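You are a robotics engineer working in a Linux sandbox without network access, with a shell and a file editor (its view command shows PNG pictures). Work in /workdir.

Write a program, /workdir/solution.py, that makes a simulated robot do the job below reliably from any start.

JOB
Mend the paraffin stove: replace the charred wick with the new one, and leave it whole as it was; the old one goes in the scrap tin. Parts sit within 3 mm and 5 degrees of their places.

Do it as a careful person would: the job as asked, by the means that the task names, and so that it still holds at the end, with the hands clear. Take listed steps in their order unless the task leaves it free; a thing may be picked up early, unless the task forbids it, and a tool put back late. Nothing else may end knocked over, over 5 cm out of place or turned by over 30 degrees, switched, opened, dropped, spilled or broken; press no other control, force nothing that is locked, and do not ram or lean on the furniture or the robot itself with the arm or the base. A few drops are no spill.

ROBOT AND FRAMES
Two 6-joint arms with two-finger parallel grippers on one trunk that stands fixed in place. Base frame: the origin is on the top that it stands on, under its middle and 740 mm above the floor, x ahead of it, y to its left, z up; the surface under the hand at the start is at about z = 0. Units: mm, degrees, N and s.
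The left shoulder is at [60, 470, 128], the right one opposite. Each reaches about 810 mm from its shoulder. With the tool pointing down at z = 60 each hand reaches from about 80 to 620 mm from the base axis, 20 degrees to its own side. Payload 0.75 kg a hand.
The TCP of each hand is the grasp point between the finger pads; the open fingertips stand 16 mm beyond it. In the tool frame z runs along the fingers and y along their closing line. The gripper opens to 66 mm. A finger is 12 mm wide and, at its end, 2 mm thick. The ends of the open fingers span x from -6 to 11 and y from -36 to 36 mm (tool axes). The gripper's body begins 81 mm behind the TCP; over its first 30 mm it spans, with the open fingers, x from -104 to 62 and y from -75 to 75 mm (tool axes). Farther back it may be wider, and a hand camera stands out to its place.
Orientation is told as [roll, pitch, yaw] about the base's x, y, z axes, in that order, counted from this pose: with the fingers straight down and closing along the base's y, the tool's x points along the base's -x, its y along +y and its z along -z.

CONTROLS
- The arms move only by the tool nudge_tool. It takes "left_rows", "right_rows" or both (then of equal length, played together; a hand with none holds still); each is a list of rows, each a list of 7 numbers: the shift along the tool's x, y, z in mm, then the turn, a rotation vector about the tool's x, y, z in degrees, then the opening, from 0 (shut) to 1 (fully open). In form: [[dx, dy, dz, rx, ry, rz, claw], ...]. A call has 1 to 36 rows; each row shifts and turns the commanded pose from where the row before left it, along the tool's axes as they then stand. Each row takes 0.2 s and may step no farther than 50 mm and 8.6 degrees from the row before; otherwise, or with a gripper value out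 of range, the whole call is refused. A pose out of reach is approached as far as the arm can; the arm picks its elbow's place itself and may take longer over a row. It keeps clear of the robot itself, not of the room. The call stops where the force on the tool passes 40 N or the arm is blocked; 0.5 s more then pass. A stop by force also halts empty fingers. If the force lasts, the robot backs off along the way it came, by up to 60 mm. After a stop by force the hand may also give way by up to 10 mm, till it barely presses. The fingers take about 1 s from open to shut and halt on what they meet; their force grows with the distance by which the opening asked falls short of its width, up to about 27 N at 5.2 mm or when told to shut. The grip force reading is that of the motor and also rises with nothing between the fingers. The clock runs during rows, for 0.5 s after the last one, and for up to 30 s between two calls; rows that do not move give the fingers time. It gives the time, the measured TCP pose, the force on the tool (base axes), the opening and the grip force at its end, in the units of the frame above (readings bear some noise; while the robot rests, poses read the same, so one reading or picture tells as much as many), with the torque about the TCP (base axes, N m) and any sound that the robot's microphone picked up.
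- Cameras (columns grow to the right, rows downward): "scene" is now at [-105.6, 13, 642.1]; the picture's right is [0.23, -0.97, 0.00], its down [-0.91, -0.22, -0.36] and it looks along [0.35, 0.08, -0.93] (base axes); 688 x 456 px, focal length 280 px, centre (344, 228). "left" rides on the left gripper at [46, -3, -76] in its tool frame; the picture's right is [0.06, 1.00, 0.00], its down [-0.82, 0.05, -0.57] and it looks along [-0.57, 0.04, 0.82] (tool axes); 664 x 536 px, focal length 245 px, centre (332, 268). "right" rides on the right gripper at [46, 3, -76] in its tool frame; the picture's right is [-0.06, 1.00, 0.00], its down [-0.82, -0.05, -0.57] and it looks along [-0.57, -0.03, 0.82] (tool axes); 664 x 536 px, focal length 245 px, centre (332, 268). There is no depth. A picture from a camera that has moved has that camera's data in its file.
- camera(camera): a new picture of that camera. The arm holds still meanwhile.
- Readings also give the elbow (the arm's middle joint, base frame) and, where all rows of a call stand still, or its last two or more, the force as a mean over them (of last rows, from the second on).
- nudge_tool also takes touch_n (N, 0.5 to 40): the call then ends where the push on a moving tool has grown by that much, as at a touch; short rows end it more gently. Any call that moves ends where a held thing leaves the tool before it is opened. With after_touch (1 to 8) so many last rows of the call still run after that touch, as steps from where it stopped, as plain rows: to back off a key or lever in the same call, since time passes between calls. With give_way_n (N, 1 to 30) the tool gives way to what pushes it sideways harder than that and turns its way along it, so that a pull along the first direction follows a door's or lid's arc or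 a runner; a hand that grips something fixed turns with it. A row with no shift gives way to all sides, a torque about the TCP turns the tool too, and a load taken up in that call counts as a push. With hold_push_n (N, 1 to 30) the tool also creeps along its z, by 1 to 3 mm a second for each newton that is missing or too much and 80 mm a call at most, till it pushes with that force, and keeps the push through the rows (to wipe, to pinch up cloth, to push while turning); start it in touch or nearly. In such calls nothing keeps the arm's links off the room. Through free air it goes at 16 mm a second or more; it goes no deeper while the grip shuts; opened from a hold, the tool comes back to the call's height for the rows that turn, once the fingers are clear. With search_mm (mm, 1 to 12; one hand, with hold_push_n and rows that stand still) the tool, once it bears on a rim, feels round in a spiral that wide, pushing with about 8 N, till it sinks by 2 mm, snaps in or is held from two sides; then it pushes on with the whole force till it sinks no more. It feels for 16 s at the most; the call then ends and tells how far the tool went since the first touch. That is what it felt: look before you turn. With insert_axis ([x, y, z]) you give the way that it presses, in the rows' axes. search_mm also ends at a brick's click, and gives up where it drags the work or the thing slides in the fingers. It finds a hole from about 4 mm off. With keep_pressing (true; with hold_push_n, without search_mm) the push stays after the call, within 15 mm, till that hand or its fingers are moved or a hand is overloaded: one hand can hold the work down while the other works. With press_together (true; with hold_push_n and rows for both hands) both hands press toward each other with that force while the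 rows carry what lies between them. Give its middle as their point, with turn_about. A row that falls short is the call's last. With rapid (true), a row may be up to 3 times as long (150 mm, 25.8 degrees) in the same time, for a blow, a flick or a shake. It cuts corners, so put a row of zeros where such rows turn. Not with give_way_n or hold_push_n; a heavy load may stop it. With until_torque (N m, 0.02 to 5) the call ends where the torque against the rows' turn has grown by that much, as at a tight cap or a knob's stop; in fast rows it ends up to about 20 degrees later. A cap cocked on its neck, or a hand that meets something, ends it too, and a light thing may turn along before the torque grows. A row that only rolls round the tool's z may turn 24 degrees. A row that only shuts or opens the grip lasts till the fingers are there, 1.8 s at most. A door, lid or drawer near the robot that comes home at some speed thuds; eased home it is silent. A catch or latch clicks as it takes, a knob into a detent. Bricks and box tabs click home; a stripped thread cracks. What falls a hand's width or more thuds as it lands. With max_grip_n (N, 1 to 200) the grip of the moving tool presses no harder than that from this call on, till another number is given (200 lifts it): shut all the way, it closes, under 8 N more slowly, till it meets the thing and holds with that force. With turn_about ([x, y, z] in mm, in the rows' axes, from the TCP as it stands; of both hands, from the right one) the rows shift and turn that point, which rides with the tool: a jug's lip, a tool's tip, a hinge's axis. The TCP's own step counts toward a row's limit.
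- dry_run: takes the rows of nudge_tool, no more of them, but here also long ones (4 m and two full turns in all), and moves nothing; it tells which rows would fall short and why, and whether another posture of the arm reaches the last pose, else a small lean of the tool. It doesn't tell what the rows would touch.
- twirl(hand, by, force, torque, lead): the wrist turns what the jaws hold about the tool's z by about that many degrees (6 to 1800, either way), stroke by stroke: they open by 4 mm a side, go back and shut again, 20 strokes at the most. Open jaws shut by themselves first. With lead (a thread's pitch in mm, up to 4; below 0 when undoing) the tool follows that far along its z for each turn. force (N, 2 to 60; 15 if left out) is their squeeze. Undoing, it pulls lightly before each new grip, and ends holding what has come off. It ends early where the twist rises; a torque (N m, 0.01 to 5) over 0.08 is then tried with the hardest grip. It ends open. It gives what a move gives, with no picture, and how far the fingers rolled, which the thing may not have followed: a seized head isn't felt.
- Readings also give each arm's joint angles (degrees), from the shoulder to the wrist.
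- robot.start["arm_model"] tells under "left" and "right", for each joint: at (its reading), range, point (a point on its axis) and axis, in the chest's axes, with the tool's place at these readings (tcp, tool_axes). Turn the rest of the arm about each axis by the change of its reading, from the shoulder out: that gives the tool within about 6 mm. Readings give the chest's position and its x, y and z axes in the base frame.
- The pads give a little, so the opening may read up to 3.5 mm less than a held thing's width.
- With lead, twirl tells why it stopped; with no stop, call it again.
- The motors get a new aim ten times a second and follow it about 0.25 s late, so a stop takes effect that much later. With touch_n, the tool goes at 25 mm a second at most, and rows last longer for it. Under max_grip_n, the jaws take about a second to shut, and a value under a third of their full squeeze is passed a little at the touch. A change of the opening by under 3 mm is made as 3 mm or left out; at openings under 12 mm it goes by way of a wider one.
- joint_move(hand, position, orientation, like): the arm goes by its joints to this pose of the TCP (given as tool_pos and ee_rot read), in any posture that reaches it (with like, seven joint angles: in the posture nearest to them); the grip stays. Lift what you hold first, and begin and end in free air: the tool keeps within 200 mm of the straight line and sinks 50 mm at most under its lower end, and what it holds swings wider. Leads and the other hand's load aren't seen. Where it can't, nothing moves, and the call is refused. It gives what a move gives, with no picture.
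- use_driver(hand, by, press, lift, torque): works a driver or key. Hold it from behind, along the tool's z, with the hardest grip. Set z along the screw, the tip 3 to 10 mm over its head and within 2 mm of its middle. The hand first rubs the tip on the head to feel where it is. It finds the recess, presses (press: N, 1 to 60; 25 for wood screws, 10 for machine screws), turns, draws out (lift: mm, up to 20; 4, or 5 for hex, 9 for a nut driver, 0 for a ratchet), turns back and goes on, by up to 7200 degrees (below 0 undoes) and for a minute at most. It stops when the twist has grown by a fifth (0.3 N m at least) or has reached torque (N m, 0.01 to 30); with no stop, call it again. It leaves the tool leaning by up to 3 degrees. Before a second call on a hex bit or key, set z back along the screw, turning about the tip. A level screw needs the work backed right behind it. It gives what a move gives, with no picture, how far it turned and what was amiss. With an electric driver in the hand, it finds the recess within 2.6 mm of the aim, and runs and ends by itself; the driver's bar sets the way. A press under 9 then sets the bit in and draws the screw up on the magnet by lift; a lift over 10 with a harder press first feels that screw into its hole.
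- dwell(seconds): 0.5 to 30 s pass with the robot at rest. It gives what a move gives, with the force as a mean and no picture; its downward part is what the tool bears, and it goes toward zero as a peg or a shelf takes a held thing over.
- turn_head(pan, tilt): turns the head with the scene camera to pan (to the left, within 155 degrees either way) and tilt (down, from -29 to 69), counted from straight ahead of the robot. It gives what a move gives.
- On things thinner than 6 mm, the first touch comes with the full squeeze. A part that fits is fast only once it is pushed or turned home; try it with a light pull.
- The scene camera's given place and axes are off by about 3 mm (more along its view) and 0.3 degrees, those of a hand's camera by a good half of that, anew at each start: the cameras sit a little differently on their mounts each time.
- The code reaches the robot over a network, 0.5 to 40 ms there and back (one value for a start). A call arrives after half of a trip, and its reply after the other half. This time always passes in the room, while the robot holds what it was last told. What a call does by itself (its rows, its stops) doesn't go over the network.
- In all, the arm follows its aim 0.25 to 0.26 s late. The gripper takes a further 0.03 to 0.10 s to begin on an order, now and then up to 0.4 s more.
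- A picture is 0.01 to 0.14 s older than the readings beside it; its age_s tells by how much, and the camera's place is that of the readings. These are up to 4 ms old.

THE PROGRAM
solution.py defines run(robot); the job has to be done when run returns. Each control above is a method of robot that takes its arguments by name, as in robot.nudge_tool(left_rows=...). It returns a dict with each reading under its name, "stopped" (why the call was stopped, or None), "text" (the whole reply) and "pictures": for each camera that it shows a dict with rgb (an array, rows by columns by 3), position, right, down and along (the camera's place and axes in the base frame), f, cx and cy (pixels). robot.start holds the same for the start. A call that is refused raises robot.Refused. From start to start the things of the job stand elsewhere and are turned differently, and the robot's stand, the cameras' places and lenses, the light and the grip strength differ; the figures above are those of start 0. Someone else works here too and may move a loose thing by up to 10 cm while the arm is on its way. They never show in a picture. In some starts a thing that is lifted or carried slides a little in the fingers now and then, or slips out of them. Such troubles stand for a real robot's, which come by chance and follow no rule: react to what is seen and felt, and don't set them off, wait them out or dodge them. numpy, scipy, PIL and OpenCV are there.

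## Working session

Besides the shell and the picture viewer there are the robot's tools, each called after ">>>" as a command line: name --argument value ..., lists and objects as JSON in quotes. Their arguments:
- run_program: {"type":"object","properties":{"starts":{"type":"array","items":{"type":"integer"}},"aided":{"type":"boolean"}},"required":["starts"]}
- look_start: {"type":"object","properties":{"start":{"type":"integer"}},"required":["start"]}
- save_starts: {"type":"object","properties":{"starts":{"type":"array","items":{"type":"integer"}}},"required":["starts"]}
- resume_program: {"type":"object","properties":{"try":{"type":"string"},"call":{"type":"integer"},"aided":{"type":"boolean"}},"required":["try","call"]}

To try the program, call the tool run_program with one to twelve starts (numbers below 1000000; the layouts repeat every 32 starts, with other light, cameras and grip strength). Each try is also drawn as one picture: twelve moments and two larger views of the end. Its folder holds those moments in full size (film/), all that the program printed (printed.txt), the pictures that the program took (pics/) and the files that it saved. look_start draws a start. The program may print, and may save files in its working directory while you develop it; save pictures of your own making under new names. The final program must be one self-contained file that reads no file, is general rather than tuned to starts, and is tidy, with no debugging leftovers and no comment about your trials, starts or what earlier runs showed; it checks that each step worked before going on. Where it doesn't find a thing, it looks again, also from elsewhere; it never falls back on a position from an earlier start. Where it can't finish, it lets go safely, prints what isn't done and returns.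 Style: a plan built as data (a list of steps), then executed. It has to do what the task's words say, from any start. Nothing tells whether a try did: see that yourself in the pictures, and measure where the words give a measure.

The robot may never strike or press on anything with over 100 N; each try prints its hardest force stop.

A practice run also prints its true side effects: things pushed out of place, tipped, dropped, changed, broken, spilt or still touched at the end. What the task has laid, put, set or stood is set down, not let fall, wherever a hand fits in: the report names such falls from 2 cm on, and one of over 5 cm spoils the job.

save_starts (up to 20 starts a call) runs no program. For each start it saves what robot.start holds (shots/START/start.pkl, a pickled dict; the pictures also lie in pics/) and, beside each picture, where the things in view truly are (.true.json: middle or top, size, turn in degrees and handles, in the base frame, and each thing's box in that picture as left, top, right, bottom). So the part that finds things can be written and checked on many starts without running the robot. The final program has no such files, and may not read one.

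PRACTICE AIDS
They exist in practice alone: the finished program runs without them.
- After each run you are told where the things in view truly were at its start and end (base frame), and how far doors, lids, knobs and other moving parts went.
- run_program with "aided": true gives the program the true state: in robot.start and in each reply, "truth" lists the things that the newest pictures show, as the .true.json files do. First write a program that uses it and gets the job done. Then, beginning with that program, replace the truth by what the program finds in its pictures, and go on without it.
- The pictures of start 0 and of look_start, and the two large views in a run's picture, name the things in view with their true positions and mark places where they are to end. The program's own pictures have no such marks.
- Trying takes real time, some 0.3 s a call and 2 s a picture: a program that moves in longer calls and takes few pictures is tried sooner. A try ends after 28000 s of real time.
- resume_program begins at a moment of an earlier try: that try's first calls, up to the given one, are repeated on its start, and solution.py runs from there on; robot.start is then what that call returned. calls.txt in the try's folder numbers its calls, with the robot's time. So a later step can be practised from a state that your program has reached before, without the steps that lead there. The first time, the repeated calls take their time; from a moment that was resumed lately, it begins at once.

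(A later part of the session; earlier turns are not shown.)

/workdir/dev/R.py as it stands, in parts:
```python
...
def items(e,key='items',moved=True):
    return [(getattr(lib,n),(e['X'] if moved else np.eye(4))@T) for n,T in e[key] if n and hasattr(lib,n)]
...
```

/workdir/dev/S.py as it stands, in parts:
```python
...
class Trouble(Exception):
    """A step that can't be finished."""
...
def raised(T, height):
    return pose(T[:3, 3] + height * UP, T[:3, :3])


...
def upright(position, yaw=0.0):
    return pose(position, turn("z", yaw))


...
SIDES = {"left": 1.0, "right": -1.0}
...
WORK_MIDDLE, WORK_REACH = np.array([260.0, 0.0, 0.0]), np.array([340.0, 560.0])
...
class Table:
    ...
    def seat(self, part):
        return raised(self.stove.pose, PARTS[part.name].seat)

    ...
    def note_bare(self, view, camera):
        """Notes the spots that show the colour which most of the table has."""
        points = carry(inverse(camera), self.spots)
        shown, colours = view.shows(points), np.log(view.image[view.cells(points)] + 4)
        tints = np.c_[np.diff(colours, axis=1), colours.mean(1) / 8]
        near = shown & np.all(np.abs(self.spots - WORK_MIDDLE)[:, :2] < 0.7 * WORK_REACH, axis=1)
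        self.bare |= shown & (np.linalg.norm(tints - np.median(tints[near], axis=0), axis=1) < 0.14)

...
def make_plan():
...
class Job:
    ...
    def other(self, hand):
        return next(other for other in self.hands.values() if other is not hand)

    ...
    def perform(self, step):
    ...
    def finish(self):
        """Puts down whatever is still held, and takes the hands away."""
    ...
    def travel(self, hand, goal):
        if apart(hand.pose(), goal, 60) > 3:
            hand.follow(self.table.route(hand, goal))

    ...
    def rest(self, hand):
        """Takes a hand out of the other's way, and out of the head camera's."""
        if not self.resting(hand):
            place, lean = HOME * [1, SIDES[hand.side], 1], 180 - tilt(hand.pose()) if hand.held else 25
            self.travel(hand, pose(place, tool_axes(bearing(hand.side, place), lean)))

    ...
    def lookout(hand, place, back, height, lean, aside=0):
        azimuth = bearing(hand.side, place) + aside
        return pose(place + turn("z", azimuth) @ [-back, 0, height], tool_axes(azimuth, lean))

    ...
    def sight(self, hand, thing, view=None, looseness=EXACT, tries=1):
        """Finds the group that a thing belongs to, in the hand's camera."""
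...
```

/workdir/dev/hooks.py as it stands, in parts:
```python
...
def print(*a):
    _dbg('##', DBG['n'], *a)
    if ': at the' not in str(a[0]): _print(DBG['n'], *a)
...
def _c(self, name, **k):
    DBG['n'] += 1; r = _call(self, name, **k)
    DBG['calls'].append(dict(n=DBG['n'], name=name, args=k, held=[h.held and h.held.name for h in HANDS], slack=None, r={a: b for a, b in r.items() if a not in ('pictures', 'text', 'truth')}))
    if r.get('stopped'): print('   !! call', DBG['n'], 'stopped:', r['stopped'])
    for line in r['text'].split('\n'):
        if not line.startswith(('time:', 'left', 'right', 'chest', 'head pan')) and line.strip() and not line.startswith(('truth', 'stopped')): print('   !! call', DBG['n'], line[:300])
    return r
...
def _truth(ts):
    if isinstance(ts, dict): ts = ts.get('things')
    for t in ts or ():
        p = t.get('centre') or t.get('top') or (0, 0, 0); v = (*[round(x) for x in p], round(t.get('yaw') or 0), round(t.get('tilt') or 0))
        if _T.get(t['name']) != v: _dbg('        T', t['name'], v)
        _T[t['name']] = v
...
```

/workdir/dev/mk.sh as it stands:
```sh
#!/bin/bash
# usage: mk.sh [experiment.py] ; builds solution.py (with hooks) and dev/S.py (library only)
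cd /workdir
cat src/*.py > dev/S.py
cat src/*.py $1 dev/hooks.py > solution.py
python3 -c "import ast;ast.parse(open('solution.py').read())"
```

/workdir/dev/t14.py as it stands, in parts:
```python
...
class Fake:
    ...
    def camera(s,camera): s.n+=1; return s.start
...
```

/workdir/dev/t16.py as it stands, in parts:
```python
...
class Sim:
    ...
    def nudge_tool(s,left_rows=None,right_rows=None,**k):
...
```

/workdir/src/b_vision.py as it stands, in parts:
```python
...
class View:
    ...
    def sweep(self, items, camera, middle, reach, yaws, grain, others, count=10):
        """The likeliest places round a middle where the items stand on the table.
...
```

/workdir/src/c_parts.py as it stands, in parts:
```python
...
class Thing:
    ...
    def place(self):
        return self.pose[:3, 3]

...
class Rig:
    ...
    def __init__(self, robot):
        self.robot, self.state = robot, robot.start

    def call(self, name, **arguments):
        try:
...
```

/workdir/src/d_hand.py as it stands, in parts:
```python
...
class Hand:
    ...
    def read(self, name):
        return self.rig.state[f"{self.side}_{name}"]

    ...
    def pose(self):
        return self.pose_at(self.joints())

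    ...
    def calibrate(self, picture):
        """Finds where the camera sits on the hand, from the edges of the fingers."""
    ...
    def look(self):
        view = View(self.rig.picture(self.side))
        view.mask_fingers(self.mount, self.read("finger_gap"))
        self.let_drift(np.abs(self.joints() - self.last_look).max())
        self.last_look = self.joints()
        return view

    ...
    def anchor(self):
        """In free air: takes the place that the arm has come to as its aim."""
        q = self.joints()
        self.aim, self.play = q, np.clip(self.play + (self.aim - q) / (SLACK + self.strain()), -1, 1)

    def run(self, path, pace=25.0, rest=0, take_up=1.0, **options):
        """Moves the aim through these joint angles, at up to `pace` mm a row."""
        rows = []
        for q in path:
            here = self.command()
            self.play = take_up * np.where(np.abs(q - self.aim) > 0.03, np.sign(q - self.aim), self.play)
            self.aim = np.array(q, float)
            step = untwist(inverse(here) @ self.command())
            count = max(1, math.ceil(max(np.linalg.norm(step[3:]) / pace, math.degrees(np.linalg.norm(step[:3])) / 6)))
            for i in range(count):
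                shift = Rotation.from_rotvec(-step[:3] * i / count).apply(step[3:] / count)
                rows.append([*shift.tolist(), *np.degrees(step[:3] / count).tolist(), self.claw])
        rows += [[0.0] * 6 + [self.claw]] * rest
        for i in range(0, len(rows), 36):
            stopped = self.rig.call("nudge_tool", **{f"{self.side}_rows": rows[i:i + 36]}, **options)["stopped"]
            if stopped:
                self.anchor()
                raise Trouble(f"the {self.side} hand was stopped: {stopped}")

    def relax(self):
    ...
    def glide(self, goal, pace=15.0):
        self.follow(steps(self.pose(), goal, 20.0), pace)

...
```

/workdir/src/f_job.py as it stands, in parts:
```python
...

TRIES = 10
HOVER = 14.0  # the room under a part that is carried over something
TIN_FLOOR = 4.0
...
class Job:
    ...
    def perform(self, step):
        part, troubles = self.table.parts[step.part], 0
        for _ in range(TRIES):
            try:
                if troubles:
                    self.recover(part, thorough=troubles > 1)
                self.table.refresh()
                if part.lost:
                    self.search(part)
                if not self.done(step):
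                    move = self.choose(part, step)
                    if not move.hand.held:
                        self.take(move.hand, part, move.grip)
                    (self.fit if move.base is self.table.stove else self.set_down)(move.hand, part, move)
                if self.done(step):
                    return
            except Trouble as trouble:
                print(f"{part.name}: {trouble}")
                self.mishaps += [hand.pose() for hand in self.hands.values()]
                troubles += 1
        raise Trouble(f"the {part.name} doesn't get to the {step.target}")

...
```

```bash
cd /workdir && python3 - <<'EOF'
def sub(path, old, new):
    s = open(path).read()
    assert s.count(old) == 1, (path, old, s.count(old))
    open(path, 'w').write(s.replace(old, new))
sub('src/c_parts.py', '''        self.robot, self.state = robot, robot.start
''', '''        self.robot, self.state = robot, robot.start
        self.knocks = 0  # how often an arm has run into something
''')
sub('src/d_hand.py', '''                self.anchor()
                raise Trouble(f"the {self.side} hand was stopped''', '''                self.anchor()
                self.rig.knocks += "left the tool" not in stopped
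                raise Trouble(f"the {self.side} hand was stopped''')
sub('src/f_job.py', '''        part, troubles = self.table.parts[step.part], 0
        for _ in range(TRIES):
''', '''        part, troubles, knocks = self.table.parts[step.part], 0, self.rig.knocks
        for _ in range(TRIES):
            if self.rig.knocks - knocks >= KNOCKS:
                break
''')
sub('src/f_job.py', '''TRIES = 10
''', '''TRIES, KNOCKS = 10, 3  # after so many of either, a step is given up
''')
EOF
sed -i "s/^CYCLES = .*/CYCLES = {'drum': 2, 'outer flame tube': 1, 'collar': 2}/" dev/x5.py
sed -i "s/if not line.startswith(('time:', 'left', 'right', 'chest', 'head pan'))/if not line.startswith(('time:', 'left', 'right', 'chest', 'head pan', 'stops so far'))/" dev/hooks.py
bash dev/mk.sh dev/x0.py
```

```text
(no output)
```

>>> run_program --starts '[33089]' --aided true

```text
start 33089: the program ran to its end; ended at 810 s after 669 calls; force stops 0; side effects: none; picture: runs/033_start33089/film.png
truly, at the start (base frame, mm): new wick middle [156.0, 242.0, 26.0], turned 136.0 degrees; flame spreader middle [170.0, 50.0, 204.0], turned -90.0 degrees; stove drum middle [170.0, 50.0, 158.0], turned -90.0 degrees; pan support middle [170.0, 50.0, 249.0], turned -90.0 degrees; stove scrap top [29.0, -195.0, 4.0], turned -68.0 degrees; leaflet middle [463.0, 246.0, 133.0], turned -91.0 degrees; paraffin stove middle [170.0, 41.0, 58.0], turned -90.0 degrees
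truly, at the end (base frame, mm): flame spreader middle [170.0, 49.0, 204.0], turned -91.0 degrees; stove drum middle [170.0, 51.0, 158.0], turned -90.0 degrees; pan support middle [171.0, 50.0, 249.0], turned -89.0 degrees; charred wick middle [28.0, -194.0, 30.0], turned -96.0 degrees; stove scrap top [29.0, -194.0, 4.0], turned -68.0 degrees; leaflet middle [463.0, 246.0, 133.0], turned -91.0 degrees
```

```bash
cd /workdir && sed -n 510,518p runs/030_start33089/calls.txt | cut -c1-160; grep "^== " runs/030_start33089/debug.txt | cut -c1-150; cat > dev/x6.py <<'EOF'

# ---- experiment: go on from the moment at which the spreader has fallen
def run(robot):
    class Rb:
        def __getattr__(s, n): return getattr(robot, n)
    rb = Rb(); robot.nudge_tool(left_rows=[[0, 0, 0, 0, 0, 0, 1]] * 6, right_rows=[[0, 0, 0, 0, 0, 0, 1]] * 6)
    pics = {s: robot.camera(camera=s)['pictures'][s] for s in SIDES}
    r = robot.camera(camera='scene'); _truth(r['truth'])
    rb.start = dict(robot.dwell(seconds=0.5), pictures=pics)
    job, plan = Job(rb), make_plan()[-3:]
    t = job.table
    for s, h in job.hands.items(): print('cal', h.calibrate(pics[s]))
    t.stove.pose, t.stove.lost = upright((170, 50, 0)), False
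    for p in t.parts.values(): p.base, p.pose, p.lost = t.stove, t.seat(p), False
    for n in ('drum', 'pan support', 'flame spreader', 'charred wick'): t.parts[n].lost, t.parts[n].base = True, None
    job.hands['right'].glide(raised(job.hands['right'].pose(), 150)); job.rest(job.hands['right'])
    view, cam = t.look(); t.note_bare(view, cam)
    for th in (t.leaflet, t.tin, t.parts['drum'], t.parts['pan support']):
        th.pose = t.sweep(view, cam, [th], WORK_MIDDLE, WORK_REACH + 100, np.arange(-90, 91, 4) if th is t.leaflet else None); th.lost = th.pose is None
        print(th.name, None if th.lost else th.place.round())
    t.parts['flame spreader'].pose = upright((329, -90, 0))
    try:
        for hand in job.hands.values():
            job.rest(job.other(hand))
            for back, height, lean in ((220, 340, 35), (130, 310, 22)):
                job.travel(hand, job.lookout(hand, t.stove.place, back, height, lean)); job.sight(hand, t.stove, tries=2)
        while plan:
            job.perform(plan[0])
            print(f"{plan[0].part}: at the {plan.pop(0).target}")
    except Trouble as trouble:
        print(f"stopped: {trouble}")
    job.finish()
EOF
bash dev/mk.sh dev/x6.py
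```

```text
510 663.6 s nudge_tool
511 664.4 s nudge_tool
512 664.5 s camera
513 667.7 s nudge_tool
514 668.4 s nudge_tool
515 669.7 s nudge_tool
516 671.4 s nudge_tool
517 671.4 s camera
518 674.0 s nudge_tool
== 13 pan support->table right cost 2.9 lean 30 az -27 -1 from [171.  47. 232.] goal [ 490. -140.    0.] yaw -15
== 51 drum->table left cost 2.6 lean 35 az 5 0 from [171.  47.  72.] goal [410. 600.   0.] yaw 90
== 104 flame spreader->table right cost 2.2 lean 25 az -3 6 from [171.  47. 187.] goal [ 330. -100.    0.] yaw -15
== 136 outer flame tube->table right cost 2.4 lean 30 az -3 -18 from [171.  47. 102.] goal [ 220. -160.    0.] yaw -30
== 181 inner flame tube->table right cost 2.5 lean 30 az -3 -3 from [171.  47. 116.] goal [ 500. -330.    0.] yaw -60
== 215 collar->table right cost 3.2 lean 30 az -3 35 from [171.  47.  72.] goal [ 340. -230.    0.] yaw 0
== 252 charred wick->scrap tin right cost 1.8 lean 30 az -3 -29 from [171.  47.  72.] goal [  29.1 -195.2    4. ] yaw -7
== 288 new wick->stove left cost 1.9 lean 30 az 23 0 from [156. 238.   0.] goal [171.   47.3  72. ] yaw -30
== 347 collar->stove right cost 1.8 lean 30 az 34 -3 from [ 340. -229.    0.] goal [171.   47.3  72. ] yaw 0
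== 408 inner flame tube->stove right cost 0.5 lean 30 az -3 -3 from [ 500. -329.    0.] goal [171.   47.3 116. ] yaw 0
== 454 outer flame tube->stove right cost 1.1 lean 30 az -18 -3 from [ 220. -157.    0.] goal [171.   47.3 102. ] yaw 0
== 499 flame spreader->stove right cost 1.4 lean 25 az 6 -3 from [330. -99.  -0.] goal [171.   47.3 187. ] yaw 0
```

>>> resume_program --try "030_start33089" --call 515 --aided true

```text
start 33089: the program ran to its end; ended at 1055 s after 220 calls; force stops 0; side effects: none; picture: runs/034_start33089/film.png
truly, at the start (base frame, mm): new wick middle [156.0, 242.0, 26.0], turned 136.0 degrees; flame spreader middle [170.0, 50.0, 204.0], turned -90.0 degrees; stove drum middle [170.0, 50.0, 158.0], turned -90.0 degrees; pan support middle [170.0, 50.0, 249.0], turned -90.0 degrees; stove scrap top [29.0, -195.0, 4.0], turned -68.0 degrees; leaflet middle [463.0, 246.0, 133.0], turned -91.0 degrees; paraffin stove middle [170.0, 41.0, 58.0], turned -90.0 degrees
truly, at the end (base frame, mm): flame spreader middle [172.0, 48.0, 204.0], turned 32.0 degrees; stove drum middle [171.0, 48.0, 158.0], turned -90.0 degrees; pan support middle [171.0, 50.0, 249.0], turned -90.0 degrees; charred wick middle [29.0, -193.0, 30.0], turned -96.0 degrees; stove scrap top [29.0, -193.0, 4.0], turned -68.0 degrees; leaflet middle [463.0, 246.0, 133.0], turned -91.0 degrees
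0 cal True
0 cal True
4 leaflet [466. 244.   0.]
4 scrap tin [  29. -193.    0.]
4 drum [404. 600.   0.]
4 pan support [ 490. -133.    0.]
19 flame spreader: it lies another way than it seemed to
```

```bash
cd /workdir && grep "^== \|^##\|T flame" runs/034_start33089/debug.txt | cut -c1-170; bash dev/mk.sh dev/x5.py
```

```text
        T flame spreader (291, -122, 16, -7, 138)
## 0 cal True
## 0 cal True
## 4 leaflet [466. 244.   0.]
## 4 scrap tin [  29. -193.    0.]
## 4 drum [404. 600.   0.]
## 4 pan support [ 490. -133.    0.]
== 17 flame spreader->stove right cost 11.0 lean 85 az 48 -13 from [ 284. -103.   28.] goal [ 238.2 -181.8   13.7] yaw -135
## 19 flame spreader: it lies another way than it seemed to
== 25 flame spreader->stove right cost 14.8 lean 85 az -12 -13 from [ 295. -106.   28.] goal [ 238.2 -181.8   13.7] yaw -135
        T flame spreader (292, -122, 66, -8, 137)
        T flame spreader (234, -189, 57, -94, 45)
        T flame spreader (237, -185, 17, -103, 0)
== 68 flame spreader->stove right cost 3.5 lean 30 az -59 57 from [ 235. -183.    0.] goal [170.  50. 187.] yaw 0
        T flame spreader (236, -185, 37, -103, 0)
        T flame spreader (171, 46, 228, 32, 1)
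        T flame spreader (172, 49, 217, 32, 1)
        T flame spreader (172, 48, 219, 32, 1)
        T flame spreader (172, 48, 206, 32, 1)
        T flame spreader (172, 49, 204, 32, 1)
        T flame spreader (172, 48, 204, 32, 0)
## 109 flame spreader: at the stove
== 111 drum->stove left cost 3.2 lean 35 az 0 5 from [404. 600.   0.] goal [170.  50.  72.] yaw -90
## 163 drum: at the stove
== 165 pan support->stove right cost 3.8 lean 30 az -1 -28 from [ 490. -133.    0.] goal [170.  50. 232.] yaw 90
## 214 pan support: at the stove
```

View /workdir/runs/034_start33089/film.png

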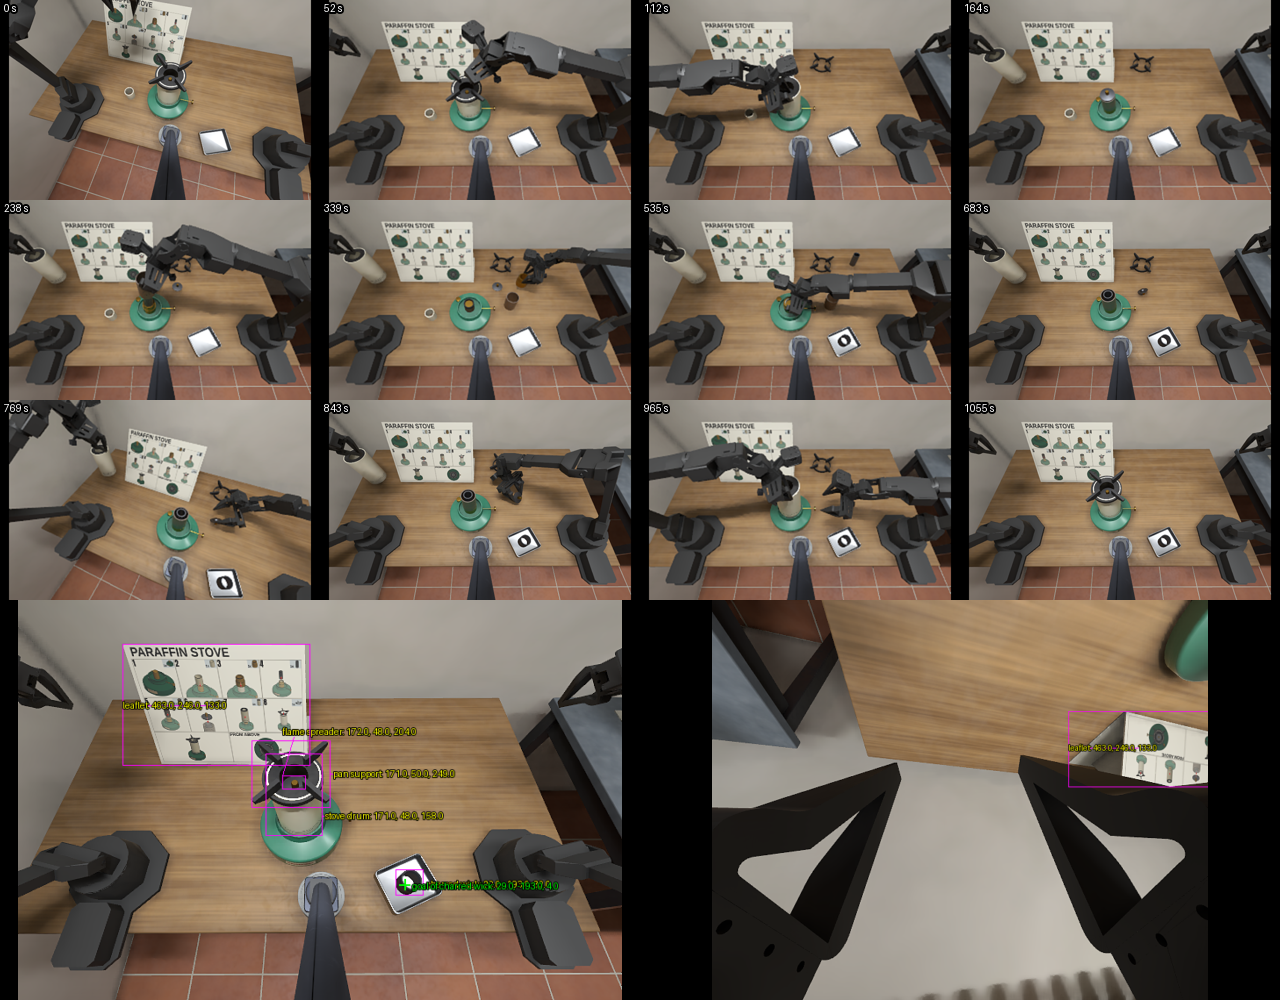

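>>> run_program --starts '[4,9,14]' --aided true

```text
start 4: the program ran to its end; ended at 1046 s after 595 calls; force stops 0; side effects: none; picture: runs/035_start4/film.png
truly, at the start (base frame, mm): new wick middle [163.0, 335.0, 26.0], turned -128.0 degrees; flame spreader middle [170.0, 100.0, 204.0], turned -90.0 degrees; stove drum middle [170.0, 100.0, 158.0], turned -90.0 degrees; pan support middle [170.0, 100.0, 249.0], turned -90.0 degrees; stove scrap top [161.0, -265.0, 4.0], turned -73.0 degrees; leaflet middle [451.0, 387.0, 133.0], turned -72.0 degrees; scrap tin middle [161.0, -265.0, 15.0], turned -73.0 degrees
truly, at the end (base frame, mm): new wick middle [163.0, 335.0, 26.0], turned -128.0 degrees; wick collar middle [9.0, -138.0, 28.0], turned 122.0 degrees; inner flame tube middle [250.0, -105.0, 40.0], turned -119.0 degrees; outer flame tube middle [411.0, -226.0, 43.0], turned -40.0 degrees; flame spreader middle [138.0, -104.0, 17.0], turned -119.0 degrees; stove drum middle [362.0, 218.0, 86.0], turned -121.0 degrees; pan support middle [378.0, -73.0, 17.0], turned -74.0 degrees; charred wick middle [170.0, 99.0, 98.0], turned -90.0 degrees; stove scrap top [161.0, -265.0, 4.0], turned -73.0 degrees; leaflet middle [459.0, 391.0, 133.0], turned -71.0 degrees; scrap tin middle [161.0, -265.0, 15.0], turned -73.0 degrees
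122 harness: dropped drum 70 [559. 120. 121.]
124 the drum has slipped out
130 harness: stands drum [362. 221.   0.] true (360, 223, 86, -93, 0)
149 harness the left hand has no free way
156 harness: dropped drum 70 [559. 114. 121.]
158 the drum has slipped out
164 harness: stands drum [364. 216.   0.] true (362, 218, 86, -121, 0)
264 harness: dropped outer flame tube 80 [ 429. -227.   91.]
266 the outer flame tube has slipped out
274 outer flame tube: it lies another way than it seemed to
281 outer flame tube: it isn't in its place
289 outer flame tube: it lies another way than it seemed to
332 harness: stands outer flame tube [ 411. -229.    0.] true (411, -226, 43, -40, 0)
442 harness: dropped collar 80 [ 457. -314.  102.]
444 the collar has slipped out
488 harness: stands collar [  11. -140.    0.] true (11, -139, 28, -140, 0)
510 harness: dropped collar 80 [ 503. -282.   93.]
512 the collar has slipped out
524 collar: it isn't in its place
540 collar: it is nowhere to be seen
545 collar: it lies another way than it seemed to
594 harness: stands collar [   9. -139.    0.] true (9, -138, 28, 122, 0)

start 9: the program ran to its end; ended at 620 s after 462 calls; force stops 0; side effects: none; picture: runs/035_start9/film.png
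truly, at the start (base frame, mm): new wick middle [205.0, 190.0, 26.0], turned 94.0 degrees; flame spreader middle [170.0, 50.0, 204.0], turned -90.0 degrees; stove drum middle [170.0, 50.0, 158.0], turned -90.0 degrees; pan support middle [170.0, 50.0, 249.0], turned -90.0 degrees; stove scrap top [60.0, -248.0, 4.0], turned -126.0 degrees; leaflet middle [459.0, 354.0, 133.0], turned -76.0 degrees
truly, at the end (base frame, mm): new wick middle [205.0, 190.0, 26.0], turned 94.0 degrees; wick collar middle [169.0, 49.0, 100.0], turned -90.0 degrees; inner flame tube middle [169.0, 50.0, 156.0], turned -89.0 degrees; outer flame tube middle [169.0, 49.0, 145.0], turned -88.0 degrees; flame spreader middle [170.0, 50.0, 204.0], turned -89.0 degrees; stove drum middle [294.0, 299.0, 49.0], turned 12.0 degrees; pan support middle [489.0, -158.0, 17.0], turned -105.0 degrees; stove scrap top [60.0, -248.0, 4.0], turned -126.0 degrees; leaflet middle [459.0, 354.0, 133.0], turned -76.0 degrees
64    !! call 64 stopped: stopped in row 2 (left hand): the held thing left the tool; the commanded pose is now the measured one
64 drum: the left hand was stopped: stopped in row 2 (left hand): the held thing left the tool; the commanded pose is now the measured one
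66 the drum has slipped out
134 harness the left hand has no free way
134 harness the left hand has no free way
141 harness: dropped drum 70 [-50. 162. 122.]
143 the drum has slipped out
147    !! call 147 heard: thud
151 drum: it isn't in its place
173 drum: the right hand doesn't come free
196 drum: the right hand doesn't come free
223 drum: the right hand doesn't come free
271 drum: the right hand doesn't come free
283 drum: the right hand doesn't come free
298 drum: the right hand doesn't come free
311 drum: the right hand doesn't come free
323 drum: the right hand doesn't come free
335 drum: the right hand doesn't come free
335 harness: FAILED the drum doesn't get to the table
335 while leaving off: the right hand has no free way
336 flame spreader: the right hand has no free way
352 flame spreader: the right hand doesn't come free
364 flame spreader: the right hand doesn't come free
376 flame spreader: the right hand doesn't come free
396 flame spreader: the right hand doesn't come free
410 flame spreader: the right hand doesn't come free
423 flame spreader: the right hand doesn't come free
436 flame spreader: the right hand doesn't come free
449 flame spreader: the right hand doesn't come free
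462 flame spreader: the right hand doesn't come free
462 stopped: the flame spreader doesn't get to the table
462 while leaving off: the right hand has no free way

start 14: the program ran to its end; ended at 1179 s after 618 calls; force stops 0; side effects: none; picture: runs/035_start14/film.png
truly, at the start (base frame, mm): new wick middle [183.0, 285.0, 26.0], turned -157.0 degrees; flame spreader middle [170.0, 100.0, 204.0], turned -90.0 degrees; stove drum middle [170.0, 100.0, 158.0], turned -90.0 degrees; pan support middle [170.0, 100.0, 249.0], turned -90.0 degrees; stove scrap top [142.0, -279.0, 4.0], turned -117.0 degrees; leaflet middle [406.0, 478.0, 133.0], turned -74.0 degrees; scrap tin middle [142.0, -279.0, 15.0], turned -117.0 degrees; paraffin stove middle [170.0, 91.0, 58.0], turned -90.0 degrees
truly, at the end (base frame, mm): new wick middle [183.0, 285.0, 26.0], turned -157.0 degrees; wick collar middle [413.0, -325.0, 28.0], turned -5.0 degrees; inner flame tube middle [530.0, -306.0, 40.0], turned -150.0 degrees; outer flame tube middle [383.0, -205.0, 43.0], turned -61.0 degrees; flame spreader middle [520.0, -194.0, 17.0], turned -136.0 degrees; stove drum middle [156.0, -100.0, 48.0], turned -62.0 degrees; pan support middle [391.0, -55.0, 17.0], turned -91.0 degrees; charred wick middle [170.0, 99.0, 98.0], turned -91.0 degrees; stove scrap top [142.0, -280.0, 4.0], turned -117.0 degrees; leaflet middle [406.0, 478.0, 133.0], turned -74.0 degrees; scrap tin middle [142.0, -280.0, 15.0], turned -117.0 degrees
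125 harness: dropped drum 70 [ 145. -148.  147.]
127 the drum has slipped out
140 drum: the fingers are held up on their way down
155 drum: the fingers are held up on their way down
180 drum: the fingers have missed it
198 drum: it lies another way than it seemed to
205 drum: it lies another way than it seemed to
212 drum: it lies another way than it seemed to
219 drum: it lies another way than it seemed to
232 drum: the fingers have missed it
239 drum: the left hand has no free way
240 drum: the left hand has no free way
240 harness: FAILED the drum doesn't get to the table
339 harness: dropped outer flame tube 80 [ 395. -172.   92.]
341 the outer flame tube has slipped out
350 outer flame tube: it lies another way than it seemed to
398 harness: stands outer flame tube [ 383. -209.    0.] true (383, -205, 43, -61, 0)
498 harness: dropped collar 80 [ 413. -398.   98.]
500 the collar has slipped out
543 harness: stands collar [ 413. -330.   -0.] true (414, -326, 28, -45, 0)
567 harness: dropped collar 80 [ 415. -343.  103.]
569 the collar has slipped out
617 harness: stands collar [ 412. -329.   -0.] true (413, -325, 28, -5, 0)
```

```bash
cd /workdir && awk '/151 drum: it isn/{f=1} f{print; n++} n>62{exit}' runs/035_start9/debug.txt | grep -v "'scene') [^D]" | cut -c1-170; echo; awk '/127 the drum has slipped/{f=1} f{print; n++} n>125{exit}' runs/035_start14/debug.txt | grep -v "'scene') [^D]" | grep -v "DRU sc 0.[0-4]" | cut -c1-170
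```

```text
## 151 drum: it isn't in its place
   151-152 r relax  pad [-122.8   18.8  125. ] lag [ 1.2  0.4 -0.5] F [-2.  4.  4.] gap 42.5
   153-154 r set_gap  pad [-121.6   18.3  123.6] lag [ 2.3  0.  -1.9] F [-2.  2.  0.] gap 42.5
   154-165 r slide False pad [-123.3   19.   207.9] lag [ -0.1   0.6 -20.2] F [ 1.  1. -6.] gap 42.5
   165-166 r shake  pad [-124.2   18.   206.9] lag [ -1.   -0.3 -21. ] F [-4.  7. -3.] gap 42.5
   166-169 r slide False pad [-124.4   18.1  213.9] lag [ -1.1  -0.3 -35.6] F [-0.  1. -6.] gap 42.5
   169-170 r shake  pad [-124.8   18.3  215.1] lag [ -1.5  -0.1 -34.4] F [-3.  7. -4.] gap 42.5
   170-172 r slide False pad [-124.8   17.5  215.8] lag [ -1.6  -1.5 -47.4] F [-2.  3. -6.] gap 42.5
   172-173 r shake  pad [-127.2   17.6  217.3] lag [ -3.9  -1.4 -46. ] F [-6. 10. -2.] gap 42.5
## 173 drum: the right hand doesn't come free
   173-174 r relax  pad [-129.8   16.4  180. ] lag [ -2.5  -1.2 -37.3] F [0. 1. 3.] gap 42.5
   175-176 r set_gap  pad [-129.9   16.4  180. ] lag [ -2.6  -1.2 -37.3] F [-0.  0.  4.] gap 42.5
   176-185 r slide False pad [-130.3   16.8  231. ] lag [ -2.5  -1.7 -61.4] F [-1.  3. -5.] gap 42.5
   185-186 r shake  pad [-134.6   17.9  232. ] lag [ -6.8  -0.7 -60.4] F [-6. 11. -1.] gap 42.5
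   186-191 r slide False pad [-135.9   17.4  247.1] lag [ -7.6  -4.2 -79.6] F [-0. -1. -3.] gap 42.5
   191-192 r shake  pad [-139.    19.5  243.2] lag [-10.7  -2.  -83.5] F [-5. 10. -2.] gap 42.5
   192-195 r slide False pad [-138.    18.5  256. ] lag [ -9.   -5.2 -97.5] F [ 5. -5. -3.] gap 42.5
   195-196 r shake  pad [-139.3   17.1  260.8] lag [-10.2  -6.6 -92.8] F [ 5. -7. -1.] gap 42.5
## 196 drum: the right hand doesn't come free
   196-197 r relax  pad [-145.8   18.5  169.5] lag [ -6.5   1.4 -91.4] F [0. 1. 4.] gap 42.5
   198-199 r set_gap  pad [-145.9   18.4  169.4] lag [ -6.6   1.3 -91.5] F [1. 0. 3.] gap 42.5
   199-214 r slide False pad [-147.8   20.5  280.3] lag [ -13.4    4.4 -115.6] F [ 5. -7. -3.] gap 42.5
   214-215 r shake  pad [-151.2   24.9  270.4] lag [ -16.9    8.8 -125.3] F [-8. 10.  1.] gap 42.5
   215-218 r slide False pad [-152.8   26.9  279.9] lag [ -21.    12.8 -139.7] F [ 4. -5. -4.] gap 42.5
   218-219 r shake  pad [-156.2   30.   273.9] lag [ -24.5   16.  -145.6] F [-7. 12. -0.] gap 42.5
   219-222 r slide False pad [-159.    31.6  285.6] lag [ -29.8   19.8 -160.4] F [ 3. -3. -4.] gap 42.5
   222-223 r shake  pad [-157.6   27.   295.1] lag [ -28.5   15.1 -150.9] F [-6. 10.  1.] gap 42.5
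## 223 drum: the right hand doesn't come free
   223-224 r relax  pad [-175.7   36.2  150.6] lag [ -18.3    9.5 -144.2] F [-1.  0.  4.] gap 42.5
   225-226 r set_gap  pad [-175.7   36.2  150.7] lag [ -18.3    9.5 -144.1] F [-1.  0.  5.] gap 42.5
   226-258 r slide False pad [-176.3   37.3  350.1] lag [ -33.9   25.4 -169.5] F [  8. -10.  -7.] gap 42.5
   258-259 r shake  pad [-176.3   37.3  350.1] lag [ -33.9   25.4 -169.5] F [ 7. -9. -7.] gap 42.5
   259-267 r slide False pad [-176.4   37.3  350.1] lag [ -37.4   30.1 -173.8] F [  8. -10.  -7.] gap 42.5
   267-268 r shake  pad [-178.9   40.7  344.4] lag [ -39.9   33.6 -179.5] F [  7. -11.  -5.] gap 42.5
   268-270 r slide False pad [-178.    40.1  344.3] lag [ -42.2   37.8 -183.8] F [-1.  1.  0.] gap 42.5
   270-271 r shake  pad [-178.5   40.8  344.8] lag [ -42.6   38.5 -183.3] F [ 1. -3.  0.] gap 42.5
## 271 drum: the right hand doesn't come free
   271-272 r relax  pad [-178.5   40.8  344.8] lag [0. 0. 0.] F [ 1. -3.  1.] gap 42.5
   273-274 r set_gap  pad [-178.5   40.8  344.8] lag [0. 0. 0.] F [ 2. -3.  0.] gap 42.5
   274-276 r slide False pad [-178.    41.   344.8] lag [  0.5   0.2 -13. ] F [ 7. -8. -4.] gap 42.5
   276-277 r shake  pad [-177.2   40.5  344.3] lag [  1.2  -0.3 -13.5] F [ 4. -6. -5.] gap 42.5
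   277-279 r slide False pad [-177.6   40.9  344.8] lag [  0.4   0.7 -26. ] F [ 8. -8. -6.] gap 42.5
   279-280 r shake  pad [-177.    40.1  344. ] lag [  1.   -0.1 -26.7] F [-1.  3. -1.] gap 42.5
   280-282 r slide False pad [-179.    41.4  345.8] lag [ -2.5   2.2 -39.8] F [ 6. -8. -6.] gap 42.5
   282-283 r shake  pad [-179.8   40.2  348.5] lag [ -3.2   0.9 -37.2] F [ 3. -5. -2.] gap 42.5
## 283 drum: the right hand doesn't come free
   283-284 r relax  pad [-179.9   40.8  349. ] lag [-0.1  0.6  0.5] F [ 2. -3.  1.] gap 42.5
   285-286 r set_gap  pad [-179.9   40.8  349. ] lag [-0.1  0.6  0.5] F [ 2. -3.  1.] gap 42.5
   286-288 r slide False pad [-179.9   40.8  349. ] lag [ -0.1   0.6 -12.5] F [ 2. -3.  1.] gap 42.5
   288-289 r shake  pad [-181.    39.9  347. ] lag [ -1.2  -0.3 -14.5] F [-6.  9.  2.] gap 42.5
   289-294 r slide False pad [-181.3   39.5  368.5] lag [ -1.5   0.2 -32. ] F [  9. -10.  -7.] gap 42.5
   294-295 r shake  pad [-181.3   39.5  368.5] lag [ -1.5   0.2 -32. ] F [ 8. -9. -7.] gap 42.5
   295-297 r slide False pad [-182.9   40.5  366.5] lag [ -4.    2.1 -47. ] F [ 7. -9. -6.] gap 42.5
   297-298 r shake  pad [-183.    40.5  366.5] lag [ -4.1   2.1 -47. ] F [ 7. -8. -7.] gap 42.5
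## 298 drum: the right hand doesn't come free
   298-299 r relax  pad [-183.    40.5  366.5] lag [0. 0. 0.] F [ 3. -5. -1.] gap 42.5
   300-301 r set_gap  pad [-183.    40.5  366.5] lag [0. 0. 0.] F [ 3. -3. -2.] gap 42.5
   301-303 r slide False pad [-183.    40.5  366.5] lag [  0.   0. -13.] F [ 3. -4. -2.] gap 42.5
   303-304 r shake  pad [-183.    40.6  366.5] lag [  0.    0.1 -13. ] F [ 0.  1. -0.] gap 42.5
   304-307 r slide False pad [-182.8   40.4  367.7] lag [  0.2  -0.1 -25.9] F [ 7. -9. -8.] gap 42.5
   307-308 r shake  pad [-182.8   40.4  367.7] lag [  0.2  -0.1 -25.9] F [  8. -10.  -8.] gap 42.5
   308-310 r slide False pad [-182.8   40.4  367.7] lag [  0.2  -0.1 -38.9] F [  9. -10.  -7.] gap 42.5
   310-311 r shake  pad [-182.8   40.4  367.7] lag [  0.2  -0.1 -38.9] F [ 8. -9. -8.] gap 42.5

## 127 the drum has slipped out
   127-128 l set_gap  pad [282.9 -77.1 211.5] lag [-2.  -0.8  1.4] F [-7. 11. -6.] gap 43.0
        T stove drum (175, -146, 49, -78, 90)
   129-130 l set_gap  pad [282.7 -77.  211.9] lag [-2.  -0.8  1.4] F [-7. 11. -6.] gap 43.0
   130-131 l travel  pad [250.8 421.1 335.9] lag [-0.2  1.5 -3.5] F [ 2. -1.  6.] gap 43.0
== 133 drum->table right cost 11.5 lean 45 az 136 79 from [  92. -165.   49.] goal [ 190. -120.    0.] yaw -30
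   133-134 r travel  pad [ 258.  -168.3  135.5] lag [-0.3 -1.2  2.1] F [-9. -8. -2.] gap 42.6
        m59 (135, 'right') DRU sc 0.82 seen 0.64 sur 0.1 rot 0.4 d [-1.3  -0.44  0.05]
        m67 (135, 'right') DRU sc 0.82 seen 0.67 sur 28.4 rot 19.6 d [-29.78  -0.25  -4.05]
        m68 (135, 'right') DRU sc 0.82 seen 0.67 sur 0.1 rot 0.4 d [-0.21 -0.98  0.05]
        m76 (135, 'right') DRU sc 0.82 seen 0.64 sur 32.9 rot 19.6 d [28.06 -1.25  4.24]
        m77 (135, 'right') DRU sc 0.82 seen 0.64 sur 0.1 rot 0.4 d [-1.3  -0.44  0.05]
        m78 (135, 'right') DRU sc 0.82 seen 0.64 sur 0.0 rot 0.0 d [-0.01 -0.01  0.  ]
   135-137 r settle  pad [ 258.5 -167.1  112.6] lag [0. 0. 0.] F [-1. -1.  3.] gap 42.6
        m79 (138, 'right') DRU sc 0.84 seen 0.96 sur 0.0 rot 0.1 d [ 0.47 -0.04 -0.05]
        m80 (138, 'right') DRU sc 0.84 seen 0.96 sur 41.6 rot 19.9 d [-28.63   0.36   6.25]
        m88 (138, 'right') DRU sc 0.85 seen 0.92 sur 0.0 rot 0.3 d [ 0.24 -0.45  0.07]
        m89 (138, 'right') DRU sc 0.85 seen 0.92 sur 21.3 rot 19.9 d [29.42 -0.85 -6.25]
        m96 (138, 'right') DRU sc 0.84 seen 0.96 sur 36.3 rot 20.1 d [29.94  2.78  3.49]
        m97 (138, 'right') DRU sc 0.84 seen 0.96 sur 0.0 rot 0.1 d [ 0.47 -0.04 -0.05]
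        m98 (138, 'right') DRU sc 0.84 seen 0.96 sur 0.0 rot 0.0 d [ 0. -0. -0.]
   138-140 r creep False pad [ 257.8 -165.7  101.9] lag [-0.3  1.3  9.2] F [-6. -8. 15.] gap 42.3
## 140 drum: the fingers are held up on their way down
   140-141 r relax  pad [ 257.9 -165.8  102.1] lag [ 0.2 -0.1  0.2] F [5. 3. 2.] gap 42.6
   142-143 r set_gap  pad [ 258.1 -165.9  102.1] lag [ 0.3 -0.2  0.2] F [5. 4. 2.] gap 42.6
   143-145 r slide True pad [ 258.4 -166.7  117.5] lag [ 0.1 -1.8 -0.4] F [ 1.  1. -4.] gap 42.6
   145-146 r travel  pad [ 250.5 -420.3  335.5] lag [-0.4 -0.7 -3.9] F [-2. -2. -7.] gap 42.6
== 147 drum->table right cost 11.7 lean 45 az 128 -84 from [  92. -165.   49.] goal [ 190. -120.    0.] yaw 165
   147-148 r travel  pad [246.4 -97.5 132.6] lag [ 2.9 -1.  -0.8] F [-10. -12.  -2.] gap 42.6
        m104 (149, 'right') DRU sc 0.83 seen 0.63 sur 0.0 rot 0.1 d [ 0.25 -0.37 -0.01]
        m105 (149, 'right') DRU sc 0.83 seen 0.63 sur 36.2 rot 20.0 d [-28.73   2.49   6.26]
        m113 (149, 'right') DRU sc 0.86 seen 0.66 sur 0.1 rot 0.3 d [ 0.37 -0.99  0.08]
        m114 (149, 'right') DRU sc 0.86 seen 0.66 sur 28.3 rot 20.0 d [29.42 -3.86 -6.2 ]
        m122 (149, 'right') DRU sc 0.83 seen 0.63 sur 0.0 rot 0.1 d [ 0.24 -0.37 -0.01]
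        m123 (149, 'right') DRU sc 0.83 seen 0.63 sur 0.0 rot 0.0 d [ 0.01 -0.01  0.  ]
   149-152 r settle  pad [243.7 -97.1 114.8] lag [0. 0. 0.] F [ 9. 10. -1.] gap 42.6
        m124 (153, 'right') DRU sc 0.84 seen 0.93 sur 0.0 rot 0.1 d [-0.15  0.05  0.1 ]
        m125 (153, 'right') DRU sc 0.83 seen 0.93 sur 37.0 rot 20.1 d [-29.19   0.19   6.85]
        m133 (153, 'right') DRU sc 0.86 seen 0.86 sur 0.0 rot 0.3 d [ 0.21 -0.41  0.17]
        m134 (153, 'right') DRU sc 0.86 seen 0.86 sur 27.7 rot 20.1 d [29.29 -0.54 -6.57]
        m141 (153, 'right') DRU sc 0.83 seen 0.93 sur 41.3 rot 19.9 d [29.34  2.9   3.27]
        m142 (153, 'right') DRU sc 0.83 seen 0.93 sur 0.0 rot 0.1 d [-0.15  0.05  0.1 ]
        m143 (153, 'right') DRU sc 0.84 seen 0.93 sur 0.0 rot 0.0 d [-0. -0. -0.]
   153-155 r creep False pad [236.7 -93.2 100.8] lag [-6.8  4.2  6. ] F [-2.  0.  9.] gap 41.9
## 155 drum: the fingers are held up on their way down
   155-156 r relax  pad [235.5 -92.5 101.1] lag [-1.2  0.6  0.3] F [4. 5. 1.] gap 42.4
   157-158 r set_gap  pad [235.5 -92.4 101.1] lag [-1.2  0.7  0.3] F [3. 5. 2.] gap 42.4
   158-161 r slide True pad [235.6 -92.8 120.1] lag [-1.8 -1.7 -1.8] F [ 0. -0. -6.] gap 42.6
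   161-162 r travel  pad [ 248.2 -419.4  336.3] lag [-2.8  0.1 -3.1] F [-2.  0. -8.] gap 42.6
        T stove drum (176, -148, 48, -79, 90)
        T stove scrap (142, -280, 4, -117, 0)
        T scrap tin (142, -280, 15, -117, 0)
== 163 drum->table right cost 11.8 lean 35 az 135 63 from [  92. -165.   49.] goal [ 190. -120.    0.] yaw -45
   163-164 r travel  pad [ 262.5 -170.6  133.4] lag [ 4.4 -3.1  0.2] F [-10.  -8.  -1.] gap 42.6
        m149 (165, 'right') DRU sc 0.78 seen 0.57 sur 0.1 rot 1.4 d [-0.72 -0.11  0.29]
```

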